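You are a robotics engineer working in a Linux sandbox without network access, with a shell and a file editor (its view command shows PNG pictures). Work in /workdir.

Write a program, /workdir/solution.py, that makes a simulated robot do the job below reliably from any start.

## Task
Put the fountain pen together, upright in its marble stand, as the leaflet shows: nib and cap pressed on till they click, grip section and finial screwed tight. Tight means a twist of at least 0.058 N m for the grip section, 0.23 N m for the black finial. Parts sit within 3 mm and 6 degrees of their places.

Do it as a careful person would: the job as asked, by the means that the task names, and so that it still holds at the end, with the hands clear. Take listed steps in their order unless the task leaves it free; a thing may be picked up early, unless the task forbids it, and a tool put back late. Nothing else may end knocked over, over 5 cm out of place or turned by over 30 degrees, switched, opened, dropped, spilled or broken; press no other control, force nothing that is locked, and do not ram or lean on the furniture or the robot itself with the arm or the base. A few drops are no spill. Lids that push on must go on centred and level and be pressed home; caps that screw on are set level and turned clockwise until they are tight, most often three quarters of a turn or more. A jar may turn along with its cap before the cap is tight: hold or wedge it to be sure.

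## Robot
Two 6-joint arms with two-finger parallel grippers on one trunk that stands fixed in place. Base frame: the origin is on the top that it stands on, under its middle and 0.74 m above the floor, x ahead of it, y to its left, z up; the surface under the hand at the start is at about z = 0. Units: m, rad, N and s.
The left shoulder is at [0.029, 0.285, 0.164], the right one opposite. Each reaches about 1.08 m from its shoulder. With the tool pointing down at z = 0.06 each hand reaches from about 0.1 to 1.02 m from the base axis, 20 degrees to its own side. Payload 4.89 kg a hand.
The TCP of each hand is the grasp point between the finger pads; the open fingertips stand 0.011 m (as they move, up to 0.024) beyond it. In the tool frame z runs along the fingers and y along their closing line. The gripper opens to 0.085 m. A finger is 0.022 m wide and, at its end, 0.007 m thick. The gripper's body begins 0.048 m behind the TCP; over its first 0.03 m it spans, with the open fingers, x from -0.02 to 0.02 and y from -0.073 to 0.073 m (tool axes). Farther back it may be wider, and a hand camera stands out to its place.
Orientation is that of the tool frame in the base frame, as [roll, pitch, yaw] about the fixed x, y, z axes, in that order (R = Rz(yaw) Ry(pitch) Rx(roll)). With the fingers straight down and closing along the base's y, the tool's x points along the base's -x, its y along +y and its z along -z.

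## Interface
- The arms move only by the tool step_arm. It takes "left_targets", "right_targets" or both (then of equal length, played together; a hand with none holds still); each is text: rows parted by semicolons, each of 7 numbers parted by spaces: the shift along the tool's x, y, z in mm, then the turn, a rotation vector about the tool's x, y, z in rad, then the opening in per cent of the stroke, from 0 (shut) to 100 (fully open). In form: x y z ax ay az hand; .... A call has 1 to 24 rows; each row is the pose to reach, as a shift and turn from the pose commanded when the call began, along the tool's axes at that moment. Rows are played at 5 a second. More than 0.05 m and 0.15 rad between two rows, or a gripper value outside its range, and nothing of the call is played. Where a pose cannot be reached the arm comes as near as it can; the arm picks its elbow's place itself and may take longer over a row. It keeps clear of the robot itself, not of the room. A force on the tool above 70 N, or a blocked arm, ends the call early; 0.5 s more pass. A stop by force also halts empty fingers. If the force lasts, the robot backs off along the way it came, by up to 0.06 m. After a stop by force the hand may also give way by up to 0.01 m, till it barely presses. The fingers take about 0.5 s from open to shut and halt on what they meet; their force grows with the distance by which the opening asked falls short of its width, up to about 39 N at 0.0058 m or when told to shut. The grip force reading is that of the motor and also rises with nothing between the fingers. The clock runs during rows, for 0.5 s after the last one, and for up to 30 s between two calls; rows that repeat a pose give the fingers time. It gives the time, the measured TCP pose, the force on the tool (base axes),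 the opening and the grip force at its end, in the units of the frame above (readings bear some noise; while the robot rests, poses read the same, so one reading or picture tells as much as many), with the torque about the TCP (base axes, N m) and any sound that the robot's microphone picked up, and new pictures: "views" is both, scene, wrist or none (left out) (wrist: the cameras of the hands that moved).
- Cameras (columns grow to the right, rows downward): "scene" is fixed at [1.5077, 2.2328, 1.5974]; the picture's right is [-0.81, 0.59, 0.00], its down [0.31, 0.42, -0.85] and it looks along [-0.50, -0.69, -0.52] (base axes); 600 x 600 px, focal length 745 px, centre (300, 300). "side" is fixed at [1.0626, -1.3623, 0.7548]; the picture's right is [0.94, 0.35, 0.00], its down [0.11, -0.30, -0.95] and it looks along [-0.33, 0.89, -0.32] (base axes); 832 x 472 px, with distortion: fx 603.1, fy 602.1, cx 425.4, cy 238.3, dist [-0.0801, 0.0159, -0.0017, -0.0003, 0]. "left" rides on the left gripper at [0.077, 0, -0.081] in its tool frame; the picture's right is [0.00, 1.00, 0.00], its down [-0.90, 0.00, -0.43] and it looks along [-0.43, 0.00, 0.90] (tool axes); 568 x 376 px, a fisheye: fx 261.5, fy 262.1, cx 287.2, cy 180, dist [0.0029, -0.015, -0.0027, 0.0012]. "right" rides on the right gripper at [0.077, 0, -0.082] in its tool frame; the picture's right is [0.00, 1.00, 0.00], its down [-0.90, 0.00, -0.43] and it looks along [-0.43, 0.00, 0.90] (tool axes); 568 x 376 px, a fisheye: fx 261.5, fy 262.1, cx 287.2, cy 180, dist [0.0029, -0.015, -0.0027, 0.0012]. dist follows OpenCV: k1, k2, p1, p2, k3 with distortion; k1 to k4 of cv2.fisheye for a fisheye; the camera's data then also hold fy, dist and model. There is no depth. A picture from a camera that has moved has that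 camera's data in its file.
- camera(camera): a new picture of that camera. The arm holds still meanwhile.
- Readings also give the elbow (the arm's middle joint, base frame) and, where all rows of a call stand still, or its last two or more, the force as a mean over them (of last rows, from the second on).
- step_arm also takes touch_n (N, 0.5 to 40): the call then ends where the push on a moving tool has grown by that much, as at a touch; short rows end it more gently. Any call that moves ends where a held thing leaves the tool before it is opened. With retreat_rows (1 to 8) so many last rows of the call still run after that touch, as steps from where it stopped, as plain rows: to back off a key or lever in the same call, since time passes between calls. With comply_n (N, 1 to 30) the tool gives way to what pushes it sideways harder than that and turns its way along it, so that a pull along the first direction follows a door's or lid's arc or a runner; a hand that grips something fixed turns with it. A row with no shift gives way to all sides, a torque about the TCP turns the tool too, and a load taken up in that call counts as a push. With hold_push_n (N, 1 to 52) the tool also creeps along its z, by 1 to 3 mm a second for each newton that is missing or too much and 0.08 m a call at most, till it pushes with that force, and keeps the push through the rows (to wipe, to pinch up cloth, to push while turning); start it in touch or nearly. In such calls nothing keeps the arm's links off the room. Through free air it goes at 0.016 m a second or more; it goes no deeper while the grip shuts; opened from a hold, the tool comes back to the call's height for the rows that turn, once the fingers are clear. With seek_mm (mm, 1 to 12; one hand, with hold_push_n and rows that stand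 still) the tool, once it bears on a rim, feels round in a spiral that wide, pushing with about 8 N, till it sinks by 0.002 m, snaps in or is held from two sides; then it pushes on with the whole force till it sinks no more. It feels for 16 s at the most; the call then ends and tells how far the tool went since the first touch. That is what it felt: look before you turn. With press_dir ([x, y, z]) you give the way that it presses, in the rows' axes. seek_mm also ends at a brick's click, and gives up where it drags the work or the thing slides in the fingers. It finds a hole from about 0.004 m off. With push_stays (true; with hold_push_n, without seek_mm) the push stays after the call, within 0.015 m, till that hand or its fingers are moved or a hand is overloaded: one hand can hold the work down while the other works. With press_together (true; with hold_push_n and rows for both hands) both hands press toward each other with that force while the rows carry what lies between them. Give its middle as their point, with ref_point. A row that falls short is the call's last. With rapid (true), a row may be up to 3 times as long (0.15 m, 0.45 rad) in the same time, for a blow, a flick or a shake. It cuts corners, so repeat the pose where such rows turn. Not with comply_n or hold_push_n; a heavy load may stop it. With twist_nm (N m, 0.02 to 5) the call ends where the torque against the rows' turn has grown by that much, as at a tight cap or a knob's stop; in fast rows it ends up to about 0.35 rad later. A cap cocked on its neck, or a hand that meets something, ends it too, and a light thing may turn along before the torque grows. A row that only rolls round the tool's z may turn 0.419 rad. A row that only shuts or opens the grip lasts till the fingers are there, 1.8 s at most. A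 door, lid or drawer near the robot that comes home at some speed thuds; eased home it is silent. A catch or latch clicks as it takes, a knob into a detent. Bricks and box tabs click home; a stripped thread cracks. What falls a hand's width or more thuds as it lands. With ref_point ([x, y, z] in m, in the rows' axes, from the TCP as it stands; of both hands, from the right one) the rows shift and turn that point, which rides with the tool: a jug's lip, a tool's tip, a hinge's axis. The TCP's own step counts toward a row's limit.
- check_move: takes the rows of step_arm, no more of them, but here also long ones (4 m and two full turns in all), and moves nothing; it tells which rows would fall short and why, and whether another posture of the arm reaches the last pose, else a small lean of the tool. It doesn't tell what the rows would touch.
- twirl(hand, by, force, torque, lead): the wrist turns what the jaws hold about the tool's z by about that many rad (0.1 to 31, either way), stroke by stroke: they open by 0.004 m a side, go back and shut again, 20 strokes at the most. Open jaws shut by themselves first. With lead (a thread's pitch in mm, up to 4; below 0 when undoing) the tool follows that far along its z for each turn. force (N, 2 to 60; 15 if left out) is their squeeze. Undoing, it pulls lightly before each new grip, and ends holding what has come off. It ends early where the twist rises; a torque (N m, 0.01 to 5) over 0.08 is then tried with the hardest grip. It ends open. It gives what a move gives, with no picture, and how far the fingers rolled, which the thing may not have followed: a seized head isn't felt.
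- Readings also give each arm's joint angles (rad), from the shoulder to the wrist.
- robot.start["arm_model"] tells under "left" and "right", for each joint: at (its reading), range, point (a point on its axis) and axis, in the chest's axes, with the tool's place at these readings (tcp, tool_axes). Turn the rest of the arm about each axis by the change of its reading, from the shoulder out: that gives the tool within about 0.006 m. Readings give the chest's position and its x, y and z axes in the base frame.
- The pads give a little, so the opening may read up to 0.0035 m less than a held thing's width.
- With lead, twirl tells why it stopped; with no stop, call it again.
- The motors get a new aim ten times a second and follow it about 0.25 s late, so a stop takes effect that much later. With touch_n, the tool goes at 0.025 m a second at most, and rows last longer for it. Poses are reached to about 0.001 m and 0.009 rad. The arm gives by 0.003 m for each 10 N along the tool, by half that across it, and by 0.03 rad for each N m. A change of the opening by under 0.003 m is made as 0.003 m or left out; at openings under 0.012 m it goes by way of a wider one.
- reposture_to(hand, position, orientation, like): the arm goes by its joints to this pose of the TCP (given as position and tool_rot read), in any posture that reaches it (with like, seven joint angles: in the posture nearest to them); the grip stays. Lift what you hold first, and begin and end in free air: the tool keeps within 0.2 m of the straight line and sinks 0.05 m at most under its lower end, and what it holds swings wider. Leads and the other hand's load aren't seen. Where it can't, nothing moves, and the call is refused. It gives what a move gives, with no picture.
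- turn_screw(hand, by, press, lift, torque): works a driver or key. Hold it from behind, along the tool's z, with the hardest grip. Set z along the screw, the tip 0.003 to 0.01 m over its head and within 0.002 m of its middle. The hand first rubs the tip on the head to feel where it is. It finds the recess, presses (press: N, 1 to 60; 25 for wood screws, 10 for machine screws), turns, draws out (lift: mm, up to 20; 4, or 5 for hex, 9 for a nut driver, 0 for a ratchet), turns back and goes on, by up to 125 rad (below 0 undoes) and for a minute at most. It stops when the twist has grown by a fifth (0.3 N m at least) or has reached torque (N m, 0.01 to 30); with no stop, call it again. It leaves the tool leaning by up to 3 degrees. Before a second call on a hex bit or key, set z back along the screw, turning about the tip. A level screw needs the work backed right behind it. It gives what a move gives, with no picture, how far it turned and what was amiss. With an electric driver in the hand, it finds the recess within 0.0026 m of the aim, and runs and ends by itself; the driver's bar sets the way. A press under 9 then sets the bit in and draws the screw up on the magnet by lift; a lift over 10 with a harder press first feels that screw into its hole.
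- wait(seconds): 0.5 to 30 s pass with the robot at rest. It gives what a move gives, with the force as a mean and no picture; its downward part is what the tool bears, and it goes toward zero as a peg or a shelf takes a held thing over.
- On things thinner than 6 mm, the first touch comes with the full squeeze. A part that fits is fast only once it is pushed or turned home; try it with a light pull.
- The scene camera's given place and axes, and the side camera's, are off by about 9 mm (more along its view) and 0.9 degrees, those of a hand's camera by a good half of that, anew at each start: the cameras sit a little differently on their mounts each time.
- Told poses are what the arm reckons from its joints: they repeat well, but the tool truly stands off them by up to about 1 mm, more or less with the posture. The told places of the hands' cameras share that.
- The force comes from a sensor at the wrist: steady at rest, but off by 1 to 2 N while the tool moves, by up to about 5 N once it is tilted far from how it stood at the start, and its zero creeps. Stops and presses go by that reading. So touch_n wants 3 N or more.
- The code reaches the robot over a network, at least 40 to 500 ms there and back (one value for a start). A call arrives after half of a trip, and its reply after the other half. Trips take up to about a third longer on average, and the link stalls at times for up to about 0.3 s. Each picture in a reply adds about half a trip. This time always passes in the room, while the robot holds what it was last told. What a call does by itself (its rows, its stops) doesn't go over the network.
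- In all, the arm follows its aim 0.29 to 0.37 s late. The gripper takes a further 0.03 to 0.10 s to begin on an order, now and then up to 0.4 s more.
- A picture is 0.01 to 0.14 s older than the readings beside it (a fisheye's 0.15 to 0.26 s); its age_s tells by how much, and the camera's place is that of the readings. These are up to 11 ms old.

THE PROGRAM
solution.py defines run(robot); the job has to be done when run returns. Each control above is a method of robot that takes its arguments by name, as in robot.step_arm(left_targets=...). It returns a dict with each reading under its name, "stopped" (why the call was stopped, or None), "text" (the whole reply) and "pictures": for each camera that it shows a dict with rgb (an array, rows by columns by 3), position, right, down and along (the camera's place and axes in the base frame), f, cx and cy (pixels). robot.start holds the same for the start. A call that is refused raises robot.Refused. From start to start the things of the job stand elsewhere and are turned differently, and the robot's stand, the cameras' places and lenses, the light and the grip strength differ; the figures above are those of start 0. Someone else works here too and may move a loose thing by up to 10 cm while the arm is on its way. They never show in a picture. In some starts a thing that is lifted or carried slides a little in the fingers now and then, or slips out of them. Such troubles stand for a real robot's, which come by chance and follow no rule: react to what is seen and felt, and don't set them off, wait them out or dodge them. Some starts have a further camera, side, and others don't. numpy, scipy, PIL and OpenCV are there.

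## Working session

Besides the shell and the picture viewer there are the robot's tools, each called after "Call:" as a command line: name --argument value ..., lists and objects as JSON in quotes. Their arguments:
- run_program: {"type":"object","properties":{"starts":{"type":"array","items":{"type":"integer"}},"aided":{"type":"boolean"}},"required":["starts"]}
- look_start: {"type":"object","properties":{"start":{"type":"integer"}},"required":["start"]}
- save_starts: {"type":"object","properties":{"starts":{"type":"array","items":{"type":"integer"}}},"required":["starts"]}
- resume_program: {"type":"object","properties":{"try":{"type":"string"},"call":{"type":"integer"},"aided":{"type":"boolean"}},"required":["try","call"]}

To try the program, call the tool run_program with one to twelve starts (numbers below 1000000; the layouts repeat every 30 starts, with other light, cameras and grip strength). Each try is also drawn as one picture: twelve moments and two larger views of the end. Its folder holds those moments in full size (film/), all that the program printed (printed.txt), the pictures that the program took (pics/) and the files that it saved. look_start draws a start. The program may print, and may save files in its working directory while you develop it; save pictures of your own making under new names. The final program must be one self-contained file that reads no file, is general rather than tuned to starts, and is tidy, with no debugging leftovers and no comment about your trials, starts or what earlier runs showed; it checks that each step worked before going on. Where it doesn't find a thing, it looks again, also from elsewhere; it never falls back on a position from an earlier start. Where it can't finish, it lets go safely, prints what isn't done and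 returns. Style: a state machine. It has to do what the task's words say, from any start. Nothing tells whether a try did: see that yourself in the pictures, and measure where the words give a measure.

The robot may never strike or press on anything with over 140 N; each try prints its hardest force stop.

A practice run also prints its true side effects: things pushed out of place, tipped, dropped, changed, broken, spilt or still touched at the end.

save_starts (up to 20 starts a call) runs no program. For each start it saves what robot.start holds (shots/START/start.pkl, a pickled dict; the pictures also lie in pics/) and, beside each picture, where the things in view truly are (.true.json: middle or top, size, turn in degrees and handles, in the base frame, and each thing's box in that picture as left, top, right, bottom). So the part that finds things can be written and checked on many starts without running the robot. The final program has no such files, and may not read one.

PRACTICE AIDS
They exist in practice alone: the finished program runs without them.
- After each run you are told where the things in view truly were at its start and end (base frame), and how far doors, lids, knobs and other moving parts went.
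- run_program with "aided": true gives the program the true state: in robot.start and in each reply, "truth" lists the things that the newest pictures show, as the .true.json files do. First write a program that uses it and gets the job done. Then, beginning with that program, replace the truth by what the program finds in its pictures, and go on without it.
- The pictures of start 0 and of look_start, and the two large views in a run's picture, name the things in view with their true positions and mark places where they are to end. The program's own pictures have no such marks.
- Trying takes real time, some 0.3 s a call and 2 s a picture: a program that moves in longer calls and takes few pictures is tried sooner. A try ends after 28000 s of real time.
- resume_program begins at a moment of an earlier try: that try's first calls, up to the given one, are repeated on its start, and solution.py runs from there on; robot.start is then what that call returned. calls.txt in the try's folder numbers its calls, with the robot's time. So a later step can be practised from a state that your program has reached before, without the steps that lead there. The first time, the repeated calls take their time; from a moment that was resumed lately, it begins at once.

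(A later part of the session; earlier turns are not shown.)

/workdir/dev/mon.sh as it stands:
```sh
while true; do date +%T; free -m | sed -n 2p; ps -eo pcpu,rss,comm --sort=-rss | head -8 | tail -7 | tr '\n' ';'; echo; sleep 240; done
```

View /workdir/tmp/a.png

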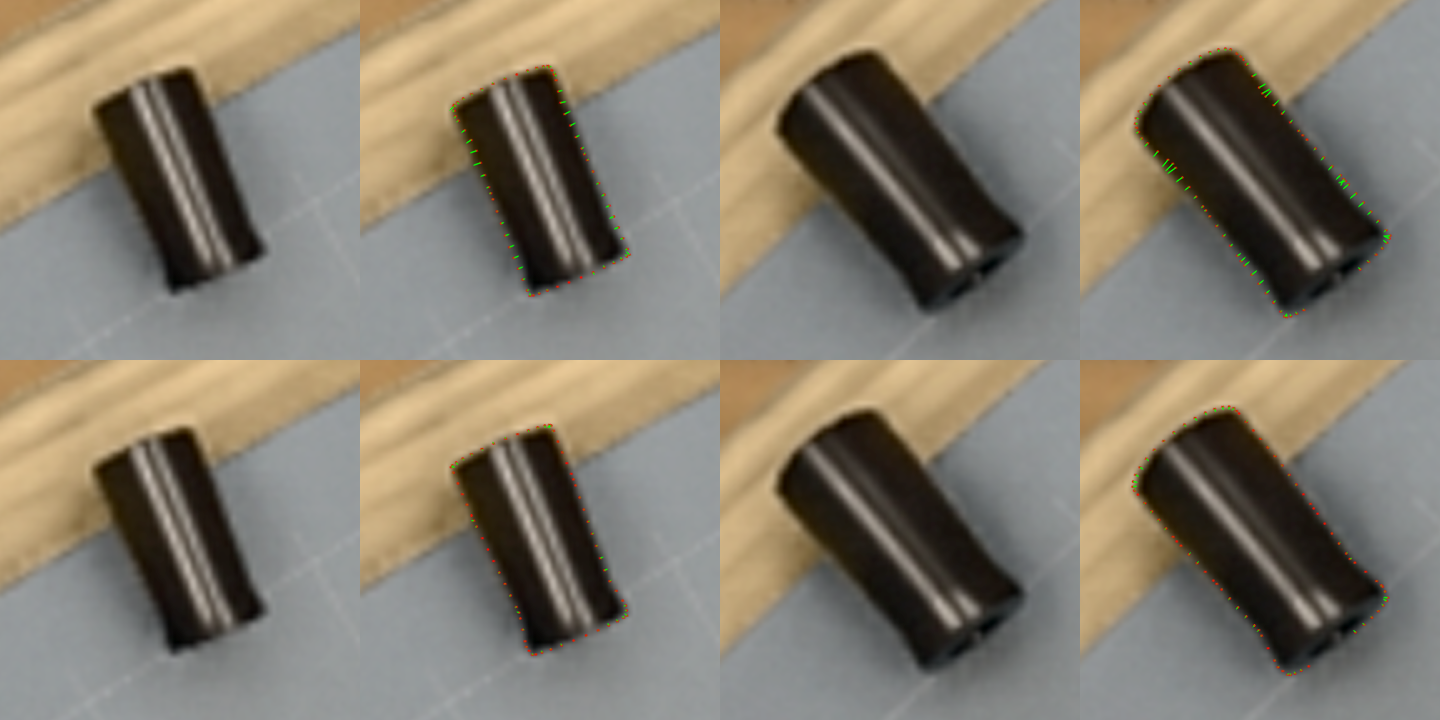

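```bash
cd /workdir; wc -l src/*.py; ls; ls dev; ps aux | grep mon.sh | head
```

```text
   109 src/s00_head.py
   143 src/s10_shape.py
   134 src/s20_things.py
   232 src/s30_view.py
   141 src/s40_arm.py
   104 src/s50_rig.py
   162 src/s60_plan.py
   260 src/s70_find.py
    46 src/s75_pen.py
   312 src/s80_grasp.py
   188 src/s85_work.py
   414 src/s90_job.py
  2245 total
dev
pics
runs
shots
solution.py
src
start0
tmp
truth.txt
__pycache__
a1.py
base.py
build.py
c1.py
c10.py
c11.py
c12.py
c13.py
c14.py
c15.py
c2.py
c3.py
c4.py
c5.py
c6.py
c7.py
c8.py
c9.py
drv.py
e1.py
ed.py
exp.py
f1.py
g1.py
g2.py
g3.py
g4.py
g5.py
g6.py
g7.py
g8.py
job.py
kin.py
ld.py
lg.sh
lib.py
mon.sh
n1.py
n2.py
off.py
p1.py
p10.py
p11.py
p12.py
p2.py
p3.py
p4.py
p5.py
p6.py
p7.py
p8.py
p9.py
q1.py
q2.py
q3.py
q4.py
q5.py
sv.py
t1.py
t2.py
t3.py
tl.py
v1.py
v2.py
v3.py
v4.py
v5.py
v6.py
v7.py
vdev.py
view.py
yaws.py
agent     6740  0.0  0.1   5392  4236 ?        S    20:36   0:00 bash mon.sh
agent     7587  0.0  0.0   4320  2644 ?        S    21:48   0:00 grep mon.sh
```

```bash
cd /workdir; kill 6740; cat src/s00_head.py src/s10_shape.py src/s20_things.py
```

```text
import collections
import contextlib
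import dataclasses
import enum
import functools
import itertools

import cv2
import numpy as np
from scipy.spatial.transform import Rotation

MM = 0.001
EX, EY, EZ = np.eye(3)
HANDS = ("left", "right")
OTHER = {"left": "right", "right": "left"}
SIDE = {"left": 1, "right": -1}


# ---------------------------------------------------------------------------
# Poses, as 4 x 4 matrices
# ---------------------------------------------------------------------------

def unit(v):
    return v / np.linalg.norm(v, axis=-1, keepdims=True)


def rot(vector):
    return cv2.Rodrigues(np.array(vector, float))[0]


def rotvec(R):
    return Rotation.from_matrix(R[:3, :3]).as_rotvec()


def pose(p=(0, 0, 0), R=None):
    T = np.eye(4)
    T[:3, 3] = p
    if R is not None:
        T[:3, :3] = R
    return T


def turn(axis, degrees):
    return pose(R=rot(np.asarray(axis) * np.radians(degrees)))


def nudge(six):
    """The pose of a shift and a rotation vector."""
    return pose(six[:3], rot(six[3:]))


def inv(T):
    return pose(-T[:3, :3].T @ T[:3, 3], T[:3, :3].T)


def apply(T, points):
    return np.asarray(points) @ T[:3, :3].T + T[:3, 3]


def shifted(T, by):
    return pose(by) @ T


def axes(z, x):
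    """Axes with the given z, and with x as near as can be to the given one."""
    z = unit(np.asarray(z, float))
    y = unit(np.cross(z, x))
    return np.column_stack([np.cross(y, z), y, z])


def heading(degrees):
    return np.array([np.cos(np.radians(degrees)), np.sin(np.radians(degrees)), 0.0])


def azimuth_of(vector):
    return np.degrees(np.arctan2(vector[1], vector[0]))


def angle(a, b):
    return np.degrees(np.arctan2(np.linalg.norm(np.cross(a, b)), a @ b))


def ramp(value, zero, one):
    return np.clip((value - zero) / (one - zero), 0, 1)


def backed(T, by):
    return T @ pose(-by * EZ)


def aimed(azimuth, lean, spin=0.0):
    """Tool leaning from straight down toward an azimuth; at spin 0 its camera trails."""
    down = pose(R=np.diag([-1.0, 1.0, -1.0]))
    return turn(EZ, azimuth) @ turn(EY, -lean) @ down @ turn(EZ, spin)


def grid(*ranges):
    """All combinations of some values, one to a row."""
    return np.stack(np.meshgrid(*ranges, indexing="ij"), -1).reshape(-1, len(ranges))


def about(point, six):
    """A shift, and a turn about a point."""
    return pose(point) @ nudge(six) @ pose(-np.asarray(point))


def blend(A, B, t):
    """The pose a share t of the way from A to B."""
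    return pose(A[:3, 3] + t * (B[:3, 3] - A[:3, 3]), A[:3, :3] @ rot(t * rotvec(inv(A) @ B)))


# ---------------------------------------------------------------------------
# Shapes: turned profiles and boxes, each face with its material
# ---------------------------------------------------------------------------

VOID, MAT, GOLD, TEAL, BLACK, WOOD, BLUE, WHITE, PAD, DIM = range(10)
# Colours relative to the mat's.  Nothing is assumed about VOID; DIM faces give no edges.
COLOURS = np.array([[1, 1, 1], [1, 1, 1], [1.4, 1.0, 0.2], [0.15, 0.85, 0.7], [0.2, 0.18, 0.18],
                    [1.5, 1.05, 0.62], [0.2, 0.2, 0.7], [1.7, 1.5, 1.3], [0.2, 0.17, 0.15], [1, 1, 1]])
BOX_EDGES = [(axis, np.roll([0, a, b], axis)) for axis in range(3) for a in (-1, 1) for b in (-1, 1)]


class Shape:
    """profile: (radius, height, material up to the next point) about z.
    boxes: (x0, x1, y0, y1, z0, z1, material).  All in millimetres.
    extras: further (shape, pose) pairs; these poses may also squash.
    shell: only the half of the profile toward x is there, and it is dark inside."""

    def __init__(self, profile=(), boxes=(), extras=(), shell=False):
        self.shell = shell
        profile = np.array(profile, float).reshape(-1, 3)
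        boxes = np.array(boxes, float).reshape(-1, 7)
        self.rz = profile[:, :2] * MM
        self.ring_material = profile[:-1, 2].astype(int)
        self.low = np.minimum(boxes[:, 0:6:2], boxes[:, 1:6:2]) * MM
        self.high = np.maximum(boxes[:, 0:6:2], boxes[:, 1:6:2]) * MM
        self.box_material = boxes[:, 6].astype(int)
        self.extras = [(shape, T, np.linalg.inv(T)) for shape, T in extras]
        r, z = self.rz.T
        corners = np.vstack([np.c_[r, r, z], np.c_[-r, -r, z], self.low, self.high]
                            + [apply(T, shape.bounds) for shape, T in extras])
        self.bounds = np.array([corners.min(0), corners.max(0)])
        self.middle = self.bounds.mean(0)
        self.reach = np.linalg.norm(self.bounds[1] - self.middle)

    def drums(self):
        """(middle height, radius, half height) of drums that cover what is turned."""
        drums = [((z0 + z1) / 2, max(r0, r1), (z1 - z0) / 2) for (r0, z0), (r1, z1) in zip(self.rz, self.rz[1:]) if z1 > z0]
        return drums + [drum for shape, _, _ in self.extras for drum in shape.drums()]

    def boxes(self):
        return list(zip((self.low + self.high) / 2, (self.high - self.low) / 2))

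    def balls(self):
        """Bare points on the shape, for when it is carried."""
        points = [(r * np.cos(phi), r * np.sin(phi), z + end * half) for z, r, half in self.drums()
                  for end in (-1, 1) for phi in np.arange(6) * np.pi / 3]
        points += [middle + half * [1, side, end] for middle, half in self.boxes() for side in (-1, 1) for end in (-1, 0)]
        return np.c_[points, np.zeros(len(points))]

    def skin(self):
        """Points all over the shape, two millimetres apart or so."""
        points = [r * heading(phi) + z * EZ for a, b in zip(self.rz, self.rz[1:])
                  for r, z in np.linspace(a, b, int(np.linalg.norm(b - a) / 0.002) + 2) for phi in range(0, 360, 15)]
        points += [point for low, high in zip(self.low, self.high)
                   for point in grid(*[np.linspace(a, b, int((b - a) / 0.002) + 2) for a, b in zip(low, high)])]
        return np.vstack([points] + [apply(T, shape.skin()) for shape, T, _ in self.extras])

    def cast(self, eye, rays):
        """Distance to the first face that each ray meets, and that face's material."""
        hits, materials = [], []
        if len(self.rz):
            r0, z0 = self.rz[:-1].T
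            dr, dz = np.diff(self.rz, axis=0).T
            k = dz * r0 + dr * (eye[2] - z0)
            up = rays[:, 2:]
            a = dz ** 2 * (rays[:, :2] ** 2).sum(1, keepdims=True) - dr ** 2 * up ** 2
            b = dz ** 2 * (rays[:, :2] @ eye[:2])[:, None] - dr * up * k
            c = dz ** 2 * (eye[:2] @ eye[:2]) - k ** 2
            root = np.sqrt(np.maximum(b * b - a * c, 0))
            length = np.hypot(dr, dz)
            for sign in (-1, 1):
                t = (sign * root - b) / np.where(np.abs(a) < 1e-20, 1e-20, a)
                r = np.hypot(eye[0] + t * rays[:, :1], eye[1] + t * rays[:, 1:2]) - r0
                z = eye[2] + t * up - z0
                share = (r * dr + z * dz) / length ** 2
                on = (t > 0) & (share >= 0) & (share <= 1) & (np.abs(r * dz - z * dr) < 1e-6 * length)
                if self.shell:
                    on &= eye[0] + t * rays[:, :1] > 0
                hits.append(np.where(on, t, np.inf))
                materials.append(np.where(self.shell and sign > 0, BLACK, self.ring_material))
        if len(self.low):
            step = np.where(np.abs(rays) < 1e-12, 1e-12, rays)[:, None]
            t0, t1 = (self.low - eye) / step, (self.high - eye) / step
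            enter, leave = np.minimum(t0, t1).max(2), np.maximum(t0, t1).min(2)
            hits.append(np.where((enter < leave) & (enter > 0), enter, np.inf))
            materials.append(self.box_material)
        hits = np.hstack(hits)
        depth, material = hits.min(1), np.concatenate(materials)[hits.argmin(1)]
        for shape, _, into in self.extras:
            t, m = shape.cast(apply(into, eye), rays @ into[:3, :3].T)
            depth, material = np.minimum(t, depth), np.where(t < depth, m, material)
        return depth, material

    def outline(self, eye, gap):
        """Points about a gap apart on all rims, flanks and box edges, with their tangents."""
        points, tangents = [np.zeros((0, 3))], [np.zeros((0, 3))]

        def line(a, b):
            length = np.linalg.norm(b - a)
            n = min(int(length / gap + 0.5), 30)
            points.append(a + np.outer((np.arange(n) + 0.5) / max(n, 1), b - a))
            tangents.append(np.tile((b - a) / length, (n, 1)))

        for r, z in self.rz[self.rz[:, 0] > 0]:
            phi = np.linspace(0, 2 * np.pi, int(np.clip(2 * np.pi * r / gap, 8, 72)), endpoint=False)
            points.append(np.c_[r * np.cos(phi), r * np.sin(phi), np.full(len(phi), z)])
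            tangents.append(np.c_[-np.sin(phi), np.cos(phi), 0 * phi])
        for (r0, z0), (r1, z1) in zip(self.rz[:-1], self.rz[1:]):
            if z1 <= z0:
                continue
            cosine = (r0 + (r1 - r0) / (z1 - z0) * (eye[2] - z0)) / (np.hypot(*eye[:2]) + 1e-9)
            for sign in (-1, 1) if abs(cosine) < 1 else ():
                side = heading(np.degrees(np.arctan2(eye[1], eye[0]) + sign * np.arccos(cosine)))
                line(r0 * side + z0 * EZ, r1 * side + z1 * EZ)
            for side in (EY, -EY) if self.shell else ():
                line(r0 * side + z0 * EZ, r1 * side + z1 * EZ)
        for low, high, material in zip(self.low, self.high, self.box_material):
            for axis, signs in BOX_EDGES if material != DIM else ():
                start = np.where(signs > 0, high, low)
                line(start, np.where(np.arange(3) == axis, high, start))
        for shape, T, into in self.extras:
            more, directions = shape.outline(apply(into, eye), gap)
            points.append(apply(T, more))
            tangents.append(directions @ T[:3, :3].T)
        return np.vstack(points), np.vstack(tangents)


def trace(bodies, eye, rays):
    """Depth, material and index of the (shape, pose) body that each ray meets first."""
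    depth = np.full(len(rays), np.inf)
    material = np.full(len(rays), VOID)
    owner = np.full(len(rays), -1)
    for index, (shape, T) in enumerate(bodies):
        to_middle = apply(T, shape.middle) - eye
        near = np.flatnonzero(to_middle @ to_middle - (rays @ to_middle) ** 2 < shape.reach ** 2)
        if len(near):
            t, m = shape.cast(apply(inv(T), eye), rays[near] @ T[:3, :3])
            closer = t < depth[near]
            near = near[closer]
            depth[near], material[near], owner[near] = t[closer], m[closer], index
    return depth, material, owner


# ---------------------------------------------------------------------------
# The things.  Parts have z along the pen, from their lower end.  The board's
# frame lies on the mat under the stand's socket, with x toward its front.
# ---------------------------------------------------------------------------

def turned(*steps, bore=0.0, floor=0.0):
    """A profile from (radius, top, material) steps; a bore goes down to a floor, or through."""
    profile, z = [(bore if floor == 0 else 0, 0, steps[0][2])], 0
    for r, top, material in steps:
        profile += [(r, z, material), (r, top, material)]
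        z = top
    profile.append((bore, z, material))
    if bore:
        profile += [(bore, floor, material), (0, floor, material)] if floor else [(bore, 0, material)]
    return [point for point, following in zip(profile, profile[1:] + [()]) if point[:2] != following[:2]]


def peg(x, y, *steps):
    return Shape(turned(*[(*step, WOOD)[:3] for step in steps])), pose([x * MM, y * MM, 0])


def squashed(profile, scale, offset, shell=False):
    """A turned profile, flattened along x and set off the axis."""
    T = pose([offset * MM, 0, 0])
    T[0, 0] = scale
    return Shape(profile, shell=shell), T


MAT_TOP = 0.009
SHEET = Shape(boxes=[(-170, 190, -380, 380, -9, 0, MAT)])
MARBLE = Shape(boxes=[(-39.5, 39.5, -49.45, 49.45, 0, 22, WHITE)])
SOCKET = Shape([(11.9, 22, GOLD), (11.9, 51.8, GOLD), (8.4, 51.8, GOLD), (8.4, 26, GOLD), (0, 26, GOLD)])
PEGS = [peg(90, -120, (16, 25)), peg(90, -200, (11.6, 26)), peg(-10, -120, (8.5, 11.8), (8.4, 12, DIM), (5.5, 18, DIM)),
        peg(-10, -200, (11, 3), (3.5, 9)), peg(-10, 120, (6.9, 45), (2, 50)), peg(-10, 200, (6.9, 7), (2.5, 14)),
        peg(90, 120, (11, 3), (4.8, 15)), peg(90, 200, (13, 3), (6.7, 23))]
STAND = [(SOCKET, pose()), (MARBLE, pose())]
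MAT_BOX = pose([0.01, 0, -0.05]), (0.18, 0.38, 0.05)
# What the arms keep clear of besides: the top, the leaflet and the counter (pose, half sizes, margin).
SURROUNDINGS = [(pose([0, 0, -0.05 - MAT_TOP]), (0.8, 1.2, 0.05), 0.0),
                (pose([-0.168, 0, -MAT_TOP]) @ turn(EY, -30) @ pose([0, 0, 0.153]), (0.002, 0.21, 0.153), 0.002),
                (pose([-0.4, 0.93, 0.1]), (0.6, 0.3, 0.11), 0.015)]


@dataclasses.dataclass(eq=False)
class Part:
    """A part of the pen.  Lengths are given in millimetres; heights on the pen count from the mat."""

    name: str
    shape: Shape
    width: float            # between the jaws
    zone: tuple             # the stretch of its length that the pads may bear on
    lows: tuple             # the heights from which the pads may cover it; the first is for a hand from above
    leans: tuple            # angles between its axis and a tool that is to put it on
    entry: float            # the height of its foot where it first may touch the pen
    release: float          # the height of its foot where the hand lets go, if it doesn't touch sooner
    seat: float             # the height of its foot in its place
    rests: list             # the ways in which it can lie about
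    slants: tuple = ()      # further ways, across the mat's edge or against something
    holder: tuple = None    # where it stands at first, if it has such a place
    front: bool = False     # whether its x has to face the front
    pushes: tuple = ()      # for a click fit: the forces to try, one after the other
    thread: float = 0.0     # for a screw fit: the length of the thread,
    torques: tuple = ()     # and the twists to try for, down to the least that will do

    def __post_init__(self):
        for length in ("width", "zone", "lows", "entry", "release", "seat", "thread"):
            setattr(self, length, MM * np.array(getattr(self, length)))
        self.holder = None if self.holder is None else pose(np.array(self.holder) * MM)
        self.length, self.balls, self.skin = self.shape.bounds[1, 2], self.shape.balls(), self.shape.skin()

    def middle(self, T):
        return apply(T, self.shape.middle)


def lying(radius, roll=0.0, rise=0.0):
    return pose([0, 0, radius * MM * np.cos(np.radians(rise))]) @ turn(EY, 90 - rise) @ turn(EZ, roll)


def inverted(length):
    return pose([0, 0, length * MM]) @ turn(EY, 180)


BARREL = Part(
    "barrel", Shape([(0, 0, TEAL), (7.3, 0, TEAL), (7.7, 1, TEAL), (7.7, 65.6, TEAL), (6.05, 65.6, GOLD),
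                     (6.05, 77, GOLD), (5, 79, GOLD), (4.4, 79, GOLD), (4.4, 12, GOLD), (0, 12, GOLD)]),
    width=15.6, zone=(30, 65), lows=(48, 40), leans=(0, 15, 30, 45, 60, 75), entry=52, release=25.5, seat=26,
    rests=[lying(7.8), pose()], holder=(90, -120, 4))
CARTRIDGE = Part(
    "ink cartridge", Shape([(0, 0, BLUE), (3.45, 0, BLUE), (3.45, 65.3, WHITE), (2.4, 68, WHITE), (2.4, 73, WHITE),
                            (0, 73, WHITE)]),
    width=7, zone=(30, 65), lows=(57,), leans=(0, 15, 30, 45, 60, 90), entry=105, release=54, seat=38,
    rests=[lying(3.5)], holder=(90, -200, 4))
BAND = Part(
    "gold band", Shape(turned((9.55, 6, GOLD), bore=6.8)),
    width=19.4, zone=(0, 6), lows=(1.5, 0, -2), leans=(0, 15, 30, 45, 60), entry=111, release=93.5, seat=92,
    rests=[pose(), lying(9.7)], holder=(-10, -120, 12))
GRIP = Part(
    "grip section", Shape([(0, 0, BLACK), (7.45, 0, BLACK), (7.4, 8, BLACK), (6.95, 15, BLACK), (6.5, 22, BLACK),
                           (7.4, 26.7, BLACK), (7.1, 28, BLACK), (0, 28, BLACK)]),
    width=14.8, zone=(0, 12), lows=(4, 1), leans=(0, 45, 60, 75, 90), entry=111, release=101.3, seat=98,
    rests=[lying(7.4), pose(), inverted(28)], thread=4, torques=(0.16, 0.1))
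NIB = Part(
    "gold nib", Shape([(0, 0, BLACK), (2.2, 0, BLACK), (2.8, 1, BLACK), (2.8, 9, BLACK), (4.9, 9, BLACK),
                       (4.9, 17.8, BLACK), (0, 17.8, BLACK)],
                      extras=[squashed([(3.45, 17.8, GOLD), (4.15, 25.8, GOLD), (2.05, 33, GOLD), (0.2, 38.7, GOLD)],
                                       0.83, 0.55, shell=True),
                              squashed([(2.8, 17.8, BLACK), (1.7, 31, BLACK), (0, 31, BLACK)], 1.0, -0.4)]),
    width=9.8, zone=(9, 17.8), lows=(9.5,), leans=(0, 45, 55, 90), entry=126, release=121.8, seat=117,
    rests=[lying(4.8, roll) for roll in (103, -103, 0, 180)], front=True, pushes=(13, 20, 28))
CAP = Part(
    "cap", Shape([(0, 0, TEAL), (9.5, 0, TEAL), (9.5, 63.7, TEAL), (2.9, 63.7, GOLD), (2.9, 74.5, GOLD),
                  (2.2, 76, GOLD), (0, 76, GOLD)]),
    width=19, zone=(10, 63), lows=(40, 25), leans=(0, 45, 60, 75, 90), entry=128, release=98.5, seat=98,
    rests=[lying(9.5), pose()], pushes=(22, 32, 44))
CLIP = Part(
    "pocket clip", Shape(turned((9.6, 4.7, GOLD), bore=3.8),
                         boxes=[(9, 12.8, -2.4, 2.4, 1, 3.8, GOLD), (11.8, 12.9, -2.4, 2.4, -35, 1, GOLD),
                                (10.9, 13, -2.5, 2.5, -40, -35, GOLD)]),
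    width=19.2, zone=(0, 4.7), lows=(1.2, -1.5), leans=(0, 45, 55, 70, 90), entry=174, release=167, seat=162,
    rests=[lying(9.6, 51), lying(9.6, -51), lying(9.6, 115, 17), lying(9.6, -115, 17), lying(9.6, 180, 27),
           inverted(4.7)],
    slants=[lying(9.6, side * roll, rise) for side in (1, -1) for roll, rise in ((55, 13), (85, -5), (110, 28), (135, 8), (165, 38))],
    front=True)
FINIAL = Part(
    "black finial", Shape([(0, 0, BLACK), (8.9, 0, BLACK), (8.9, 10.5, BLACK), (7.8, 13.4, BLACK),
                           (5.4, 16.2, BLACK), (2.5, 17.7, BLACK), (0, 18, BLACK)]),
    width=17.8, zone=(0, 10.5), lows=(3, 0), leans=(0, 15, 30, 45, 60, 75, 90), entry=174, release=172.4, seat=166.8,
    rests=[pose(), lying(8.9), inverted(18)], thread=6, torques=(0.33, 0.28, 0.25))
PARTS = [BARREL, CARTRIDGE, BAND, GRIP, NIB, CAP, CLIP, FINIAL]
# While a part is screwed on, the other hand holds this part, at one of these heights.
COUNTERHOLD = {GRIP: (BARREL, (0.073, 0.069)), FINIAL: (CAP, (0.11, 0.1085, 0.107))}
PITCH = 1 * MM
```

```bash
cd /workdir; cat src/s30_view.py src/s40_arm.py
```

```text
# ---------------------------------------------------------------------------
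# Pictures of the hand cameras, and fitting shapes to their edges
# ---------------------------------------------------------------------------

FAR = 9.0
GLEAM = np.array([1.7, 1.5, 1.1])     # gold that mirrors a lamp
BLUR = 0.5      # by so many pixels a body may look too large or too small


def likeness(image):
    """For each material, how much each pixel of a balanced picture looks like it."""
    r, g, b = cv2.GaussianBlur(image, (0, 0), 0.7).transpose(2, 0, 1) + 0.05
    light = (r + g + b) / 3
    maps = np.zeros((len(COLOURS), *light.shape), np.float32)
    maps[MAT] = ramp(np.abs(np.log(r / b)), 0.3, 0.15) * ramp(light, 0.45, 0.65) * ramp(light, 1.35, 1.15)
    streak = cv2.morphologyEx(np.minimum(b / g, 1), cv2.MORPH_BLACKHAT, np.ones((9, 9)))
    maps[GOLD] = np.maximum(ramp(b / g, 0.58, 0.38), ramp(streak, 0.12, 0.3)) * ramp(r / g, 0.85, 1.0)
    maps[WOOD] = ramp(r / b, 1.3, 1.7)
    maps[TEAL] = ramp(r / g, 0.78, 0.55) * ramp(b / g, 1.3, 1.1)
    maps[BLACK] = ramp(np.maximum(np.maximum(r, g), b), 0.68, 0.42) * (1 - maps[TEAL])
    maps[BLUE] = ramp(b / g, 1.2, 1.5)
    maps[WHITE] = ramp(light, 1.15, 1.35) * ramp(b / r, 0.55, 0.7)
    return maps


class View:
    """One picture, with its lens, the camera's pose and how the hands stood."""

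    def __init__(self, picture, hand, tools, widths):
        self.hand, self.tools, self.widths = hand, tools, widths
        self.rgb = np.asarray(picture["rgb"], np.float32)
        self.focal = np.array([picture["f"], picture.get("fy", picture["f"])])
        self.centre = np.array([picture["cx"], picture["cy"]])
        self.dist = np.asarray(picture["dist"], float)
        self.T = pose(picture["position"], axes(picture["along"], picture["right"]))
        self.image = self.maps = self.broad = None
        self.size = np.array(self.rgb.shape[1::-1])

    def bend(self, theta):
        s = theta * theta
        k = self.dist
        return theta * (1 + s * (k[0] + s * (k[1] + s * (k[2] + s * k[3]))))

    def pixel(self, local):
        r = np.hypot(local[..., 0], local[..., 1]) + 1e-12
        return self.centre + self.focal * local[..., :2] * (self.bend(np.arctan2(r, local[..., 2])) / r)[..., None]

    def project(self, points):
        return self.pixel(apply(inv(self.T), points))

    def rays(self, pixels):
        xy = (pixels - self.centre) / self.focal
        r = np.hypot(xy[..., 0], xy[..., 1]) + 1e-12
        table = np.linspace(0, 1.4, 400)
        theta = np.interp(r, self.bend(table), table)
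        local = np.concatenate([xy * (np.sin(theta) / r)[..., None], np.cos(theta)[..., None]], -1)
        return local @ self.T[:3, :3].T

    def shows(self, pixels, border=4):
        """Which pixels lie inside the picture and its image circle."""
        inside = ((pixels > border) & (pixels < self.size - 1 - border)).all(-1)
        return inside & (np.linalg.norm(pixels - self.centre, axis=-1) < 0.49 * self.size[0] - border)

    def balance(self, points, grey=None):
        """Scale the colours so that the mat, on which most of some points lie, reads (1, 1, 1).

        grey is the mat's colour in this camera's last picture; the new one is given back."""
        pixels = self.project(points)
        column, row = pixels[self.shows(pixels)].astype(int).T
        rgb = cv2.blur(self.rgb, (3, 3))[row, column] + 1
        rgb = rgb[rgb[:, 1] > 45]
        chroma = np.log(rgb / rgb[:, 1:2])
        if grey is None:
            blueness = chroma[:, 2] - chroma[:, 0]
            like = blueness > np.percentile(blueness, 85) - 0.1 if len(rgb) else blueness > 0
        else:
            like = np.abs(chroma - np.log(grey / grey[1])).max(1) < 0.07
        if like.sum() > 40:
            grey = np.exp(np.median(chroma[like], axis=0)) * np.percentile(rgb[like, 1], 60)
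        self.develop(np.full(3, 128.0) if grey is None else grey)
        return grey

    def develop(self, grey):
        self.image = (self.rgb / grey).astype(np.float32)
        self.maps = likeness(self.image)
        reach = 0.02 * self.focal[0] / max(self.T[2, 3], 0.1) / 4
        self.broad = np.array([cv2.GaussianBlur(cv2.resize(m, tuple(self.size // 4 + 1), interpolation=cv2.INTER_AREA),
                                                (0, 0), reach) for m in self.maps])

    def hands(self):
        return [(hand_shape(self.widths[hand]), self.tools[hand]) for hand in HANDS]

    def clear_depth(self, bodies):
        """For each pixel, how far the view is clear of some bodies; not at all, outside the picture."""
        coarse = np.dstack(np.meshgrid(np.arange(1.5, self.size[0], 4), np.arange(1.5, self.size[1], 4)))
        depth = trace(bodies, self.T[:3, 3], self.rays(coarse).reshape(-1, 3))[0].reshape(coarse.shape[:2])
        depth = np.where(self.shows(coarse), np.minimum(depth, FAR), 0)
        return cv2.erode(cv2.resize(depth, tuple(self.size), interpolation=cv2.INTER_NEAREST), np.ones((3, 3)))

    def sample(self, pixels):
        pixels = pixels.astype(np.float32)
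        return cv2.remap(self.image, pixels[..., 0], pixels[..., 1], cv2.INTER_LINEAR,
                         borderMode=cv2.BORDER_REPLICATE)


def expected_edges(view, bodies, count):
    """The edges that the first so many bodies should show among all of them."""
    eye = view.T[:3, 3]
    owner, local, world, tangent = [], [], [], []
    for index, (shape, T) in enumerate(bodies[:count]):
        gap = 2.5 * max(np.linalg.norm(apply(T, shape.middle) - eye), 0.04) / view.focal[0]
        points, tangents = shape.outline(apply(inv(T), eye), gap)
        owner.append(np.full(len(points), index))
        local.append(points)
        world.append(apply(T, points))
        tangent.append(tangents @ T[:3, :3].T)
    owner, local, world, tangent = (np.concatenate(a) for a in (owner, local, world, tangent))
    pixels = view.project(world)
    along = view.project(world + 1e-5 * tangent) - pixels
    normal = along[:, ::-1] * [1, -1] / (np.linalg.norm(along, axis=1, keepdims=True) + 1e-12)
    keep = view.shows(pixels)
    owner, local, world, pixels, normal = (a[keep] for a in (owner, local, world, pixels, normal))
    probes = pixels + np.array([-1.6, -0.08, 0.08, 1.6])[:, None, None] * normal
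    depth, material, _ = (a.reshape(4, -1) for a in trace(bodies, eye, view.rays(probes).reshape(-1, 3)))
    in_front = np.abs(np.minimum(depth[1], depth[2]) - np.linalg.norm(world - eye, axis=1)) < 2.5 * MM
    contrast = np.abs(COLOURS[material[1]] - COLOURS[material[2]]).max(1) > 0.3
    contrast |= (material[1:3] == VOID).any(0) & (material[1] != material[2])
    keep = in_front & contrast & (material != DIM).all(0) & (material[0] == material[1]) & (material[2] == material[3])
    flip = depth[1] > depth[2]
    normal = np.where(flip[:, None], -normal, normal)
    inner, outer = np.where(flip, material[[2, 1]], material[[1, 2]])
    return tuple(a[keep] for a in (owner, local, pixels, normal, inner, outer))


def falls(colours, a, b):
    """How steeply each row of colours goes over from a to b; not at all, where these are alike."""
    spread = 0.03 * np.eye(3) + 0.1 * (a[:, :, None] * a[:, None] + b[:, :, None] * b[:, None])
    weights = np.linalg.solve(spread, (a - b)[..., None])[..., 0]
    contrast = (weights * (a - b)).sum(1, keepdims=True)
    level = (colours * weights[:, None]).sum(2) * (contrast > 1) / (contrast + 1e-6)
    return (level[:, :-4] + level[:, 1:-3] - level[:, 3:-1] - level[:, 4:]) / 2


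def seek_edges(view, pixels, normal, inner, outer, span):
    """How far along its normal each edge is really found, and how clearly (0: not at all)."""
    offsets = np.arange(-span - 2, span + 2.01, 0.5)
    across = pixels[:, None] + offsets[:, None] * normal[:, None]
    beside = 0.7 * (normal[:, ::-1] * [1, -1])[:, None]
    colours = (view.sample(across) + view.sample(across + beside) + view.sample(across - beside)) / 3
    behind = np.where((outer == VOID)[:, None], colours[:, -4:].mean(1), COLOURS[outer])
    fall = falls(colours, COLOURS[inner], behind)
    gleams = (inner == GOLD) & ((colours[:, :len(offsets) // 2] > 0.85 * GLEAM).all(2).mean(1) > 0.3) & (outer != WHITE)
    fall = np.where(gleams[:, None], falls(colours, np.tile(GLEAM, (len(inner), 1)), behind), fall)
    offsets = offsets[2:-2]
    before, here, after = fall[:, :-2], fall[:, 1:-1], fall[:, 2:]
    merit = np.where((here >= before) & (here > after), here, 0) * np.exp(-0.5 * (offsets[1:-1] / (span + 1)) ** 2)
    column, row = np.moveaxis(np.clip(across + 0.5, 0, view.size - 1).astype(int), -1, 0)
    like = view.maps[inner[:, None], row, column]
    rows, best = np.arange(len(pixels)), (merit * (0.25 + np.maximum(like[:, :-6] - like[:, 6:], 0))).argmax(1)
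    before, here, after = before[rows, best], here[rows, best], after[rows, best]
    found = offsets[1:-1][best] + 0.25 * (before - after) / np.minimum(before - 2 * here + after, -1e-6)
    clear = (merit[rows, best] > 0.08) & view.shows(pixels + found[:, None] * normal, 2)
    return np.where(clear, found, 0), np.where(clear, np.minimum(here / 0.3, 1), 0)


class Fit:
    """Fits parameters so that the edges of a model lie on those in some pictures.

    model(x) gives for each view the camera's pose, the bodies to fit and those that are only
    in the way or behind.  x starts at zero; sigma is how far each entry is likely to be off.
    """

    def __init__(self, views, model, sigma, spans=(6, 4, 2.5, 2, 2)):
        self.views, self.model = views, model
        sigma = np.asarray(sigma, float)
        self.x = np.zeros(len(sigma))
        for span in spans:
            self.match(span)
            base = self.residuals(self.x)
            J = np.column_stack([(self.residuals(self.x + 1e-3 * s * e) - base) / 1e-3 for s, e in zip(sigma, np.eye(len(sigma)))]
                                + list(self.illusions()))
            prior, error = np.pad(self.x / sigma, (0, J.shape[1] - len(sigma))), base
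            for scale in np.geomspace(span, 0.2 * span, 6):
                w = self.weight / (1 + (error / scale) ** 2) ** 2
                step = -np.linalg.solve(J.T @ (w[:, None] * J) + np.eye(len(prior)), J.T @ (w * base) + prior)
                error = base + J @ step
            self.x = self.x + step[:len(sigma)] * sigma
        self.agrees = np.exp(-(error / 0.9) ** 2) * (self.weight > 0)

    def match(self, span):
        self.edges, weight = [], []
        for view, (camera, fitted, rest) in zip(self.views, self.model(self.x)):
            kept, view.T = view.T, camera
            owner, local, pixels, normal, inner, outer = expected_edges(view, fitted + rest, len(fitted))
            found = clear = np.zeros(0)
            if len(owner):
                found, clear = seek_edges(view, pixels, normal, inner, outer, span)
            view.T = kept
            self.edges.append((owner, local, pixels + found[:, None] * normal, normal))
            weight.append(clear * np.where(outer == VOID, 0.5, 1.0))
        self.weight = np.concatenate(weight)
        self.owner = np.concatenate([edges[0] for edges in self.edges])
        self.seen_by = np.concatenate([np.full(len(e[0]), i) for i, e in enumerate(self.edges)])

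    def illusions(self):
        """How the residuals change where a body looks thicker or larger in one picture than it is."""
        pixels, normal = (np.vstack([edges[i] for edges in self.edges]) for i in (2, 3))
        outline = 100 * self.seen_by + self.owner
        for own in outline == np.unique(outline)[:, None]:
            outward = pixels - pixels[own].mean(0)
            yield BLUR * own
            yield BLUR * own * (outward * normal).sum(1) / np.sqrt((outward[own] ** 2).sum(1).mean() + 1)

    def residuals(self, x):
        out = []
        for view, (camera, fitted, _), (owner, local, target, normal) in zip(self.views, self.model(x), self.edges):
            T = (inv(camera) @ np.array([T for _, T in fitted]))[owner]
            pixels = view.pixel((T[:, :3, :3] @ local[..., None])[..., 0] + T[:, :3, 3])
            out.append(((pixels - target) * normal).sum(1))
        return np.concatenate(out)

    def support(self, body=None, view=None):
        """The share of the expected edges that were found in place, and their number."""
        chosen = np.ones(len(self.owner), bool)
        if body is not None:
            chosen &= self.owner == body
        if view is not None:
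            chosen &= self.seen_by == view
        found = self.agrees[chosen].sum()
        return found / max(chosen.sum(), 1), found


# ---------------------------------------------------------------------------
# The arms: joints, and room to move in
# ---------------------------------------------------------------------------

class Arm:
    """Joint model of an arm in its usual posture: elbow up, wrist not flipped."""

    UPPER, FORE, SHOULDER, ASIDE, WRIST, TOOL = 0.425, 0.392, 0.138, 0.134, 0.1, 0.242

    def __init__(self, start, hand):
        model = start["arm_model"][hand]
        self.mirror = np.array([1.0, -SIDE[hand], 1.0])
        self.base = (np.array(model["point"][0]) + start["chest position"]) * self.mirror
        self.low, self.high = np.delete(np.array(model["range"]), 2, axis=0).T + [[0.06], [-0.06]]
        self.low[2], self.low[4], self.high[4] = 0.3, 0.3, np.pi - 0.3

    def forward(self, q):
        """The tool's pose, and the line through the middles of the links."""
        out, side = heading(np.degrees(q[0])), heading(np.degrees(q[0]) + 90)
        elbow = self.base + self.UPPER * (np.sin(q[1]) * out + np.cos(q[1]) * EZ)
        wrist = elbow + self.FORE * (np.sin(q[1] + q[2]) * out + np.cos(q[1] + q[2]) * EZ)
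        dip = q[1] + q[2] - q[3]
        link = np.cos(dip) * out - np.sin(dip) * EZ
        centre = wrist + self.ASIDE * side + self.WRIST * link
        z = np.cos(q[4]) * side - np.sin(q[4]) * (np.sin(dip) * out + np.cos(dip) * EZ)
        x = -np.cos(q[5]) * link - np.sin(q[5]) * np.cross(z, link)
        chain = np.array([self.base + self.SHOULDER * side, elbow + self.SHOULDER * side, elbow, wrist,
                          wrist + self.ASIDE * side, wrist + self.ASIDE * side - 0.02 * link, centre,
                          centre - 0.02 * z, centre + 0.13 * z])
        return pose((centre + self.TOOL * z) * self.mirror, axes(z * self.mirror, x * self.mirror)), chain * self.mirror

    def joints(self, T, strict=True):
        """Joint angles for a pose of the tool, or None; strictly, only inside their ranges."""
        x, z = T[:3, 0] * self.mirror, T[:3, 2] * self.mirror
        centre = T[:3, 3] * self.mirror - self.TOOL * z - self.base
        radius = np.hypot(*centre[:2])
        if radius < self.ASIDE + 0.05:
            return None
        pan = np.arctan2(centre[1], centre[0]) - np.arcsin(self.ASIDE / radius)
        out, side = heading(np.degrees(pan)), heading(np.degrees(pan) + 90)
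        dip = np.arctan2(-z @ out, -z[2])
        link = np.cos(dip) * out - np.sin(dip) * EZ
        wrist = centre - self.WRIST * link
        ahead, up = wrist @ out, wrist[2]
        cosine = (ahead ** 2 + up ** 2 - self.UPPER ** 2 - self.FORE ** 2) / (2 * self.UPPER * self.FORE)
        if abs(cosine) > 1:
            return None
        elbow = np.arccos(cosine)
        lift = np.arctan2(ahead, up) - np.arctan2(self.FORE * np.sin(elbow), self.UPPER + self.FORE * cosine)
        q = np.array([pan, lift, elbow, (lift + elbow - dip + 1.33) % (2 * np.pi) - 1.33,
                      np.arccos(np.clip(z @ side, -1, 1)), np.arctan2(-x @ np.cross(z, link), -x @ link)])
        return q if not strict or ((q > self.low) & (q < self.high)).all() else None


LINKS = [(0.054, 22), (0.064, 4), (0.046, 12), (0.048, 5), (0.048, 1), (0.046, 4), (0.046, 1), (0.046, 6)]
LONG_LINKS = slice(0, 42)


def link_balls(chain):
    """Balls (x, y, z, radius) that cover an arm down to its gripper; the first is the berth that its elbow wants."""
    return np.vstack([np.r_[1.2 * chain[1] - 0.2 * chain[2], 0.09]]
                     + [np.c_[a + np.outer(np.arange(n + 1) / n, b - a), np.full(n + 1, radius)]
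                        for a, b, (radius, n) in zip(chain, chain[1:], LINKS)])


def finger_tip(width):
    """How far beyond the TCP the fingers end at an opening."""
    return -0.0327 + np.sqrt(0.05715 ** 2 - (width / 2 - 0.0064) ** 2)


def hand_balls(width):
    """Balls that cover a gripper at an opening, in the tool's frame; its pads are bare points."""
    w, tip = width / 2 / MM, finger_tip(width) / MM
    knuckle = np.array([w + 29, tip - 46])
    elbow = np.array([63 + 0.05 * w, -58 - 0.52 * w])
    finger = [(x, w + y, tip - z, 0) for x in (-11, -5.5, 0, 5.5, 11) for y in (0, 7.5) for z in (0, 5, 11, 18, 27, 37)]
    finger += [(x, w + 10, tip - z, 4.5) for x in (-4, 4) for z in (9, 16, 23, 30)]
    finger += [(x, w + y, tip - 45, 8) for x in (-12, 0, 12) for y in (10, 24)]
    finger += [(x, *(knuckle + t * (elbow - knuckle)), 8) for x in (-10, 10) for t in (0.25, 0.5, 0.75, 1)]
    finger += [(x, (w + 10) * (1 - t) + 14 * t, (tip - 45) * (1 - t) - 70 * t, 9) for x in (-12, 12) for t in (0.33, 0.66)]
    finger += [(0, 22, -70, 24), (0, 45, -72, 16)]
    body = [(0, 0, -100, 40), (-48, 0, -92, 21), (-48, 0, -112, 21), (52, 0, -104, 10), (66, 0, -98, 10), (83, 0, -92, 22)]
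    finger = np.array(finger)
    return np.vstack([finger, finger * [1, -1, 1, 1], body]) * MM


@functools.lru_cache(maxsize=64)
def hand_shape(width):
    """A gripper as the cameras see it: only the inner faces of its pads give edges."""
    w, tip = width / 2 / MM + 0.08, finger_tip(width) / MM
    finger = [(-10.3, 10.3, w, w + 1.3, tip - 37.5, tip, PAD), (-10.31, 10.31, w + 1.3, w + 7.5, tip - 37.5, tip + 0.01, DIM),
              (-9, 9, w + 6, w + 17, tip - 42, tip - 2, DIM), (-22, 22, w - 1, w + 39, tip - 55, tip - 39, DIM),
              (-20, 20, 0, 75, -90, tip - 50, DIM)]
    mirrored = [(x0, x1, -y0, -y1, *rest) for x0, x1, y0, y1, *rest in finger]
    return Shape(boxes=finger + mirrored + [(-42, 42, -42, 42, -290, -50, DIM), (-70, 100, -20, 20, -125, -95, DIM)])


def placed(T, balls):
    return np.c_[apply(T, balls[:, :3]), balls[:, 3]]


class Solids:
    """Boxes (pose, half sizes) and drums (pose, radius, half height), each with a margin to keep."""

    def __init__(self, boxes=(), drums=()):
        self.boxes, self.drums = list(boxes), list(drums)
        items = self.boxes + [(T, (r, r, half), margin) for T, r, half, margin in drums]
        frames = np.array([inv(T) for T, _, _ in items])
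        self.R, self.p = frames[:, :3, :3], frames[:, :3, 3:]
        self.half = np.array([half for _, half, _ in items])[..., None]
        self.margin = np.array([margin for _, _, margin in items])[:, None]

    @classmethod
    def of(cls, bodies, boxes=()):
        """The solids that cover some (shape, pose) bodies, along with further boxes."""
        return cls([*boxes, *[(T @ pose(middle), half, 0.0) for shape, T in bodies for middle, half in shape.boxes()]],
                   [(T @ pose(z * EZ), r, half, 0.0) for shape, T in bodies for z, r, half in shape.drums()])

    def distances(self, points):
        """From each solid, less its margin, to each point."""
        d = np.abs(self.R @ points.T + self.p)
        drums = d[len(self.boxes):]
        drums[:, 0] = np.sqrt(drums[:, 0] ** 2 + drums[:, 1] ** 2)
        drums[:, 1] = -1.0
        d -= self.half
        return np.sqrt((np.maximum(d, 0) ** 2).sum(1)) + np.minimum(d.max(1), 0) - self.margin

    def room(self, balls):
        return (self.distances(balls[:, :3]) - balls[:, 3]).min()

    def near(self, point, reach):
        close = self.distances(point[None])[:, 0] < reach
        return Solids(itertools.compress(self.boxes, close), list(itertools.compress(self.drums, close[len(self.boxes):])))


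def room_between(a, b):
    """The least distance between two sets of balls."""
    square = (a[:, :3] ** 2).sum(1)[:, None] + (b[:, :3] ** 2).sum(1) - 2 * a[:, :3] @ b[:, :3].T
    return (np.sqrt(np.maximum(square, 0)) - a[:, 3:] - b[:, 3]).min()
```

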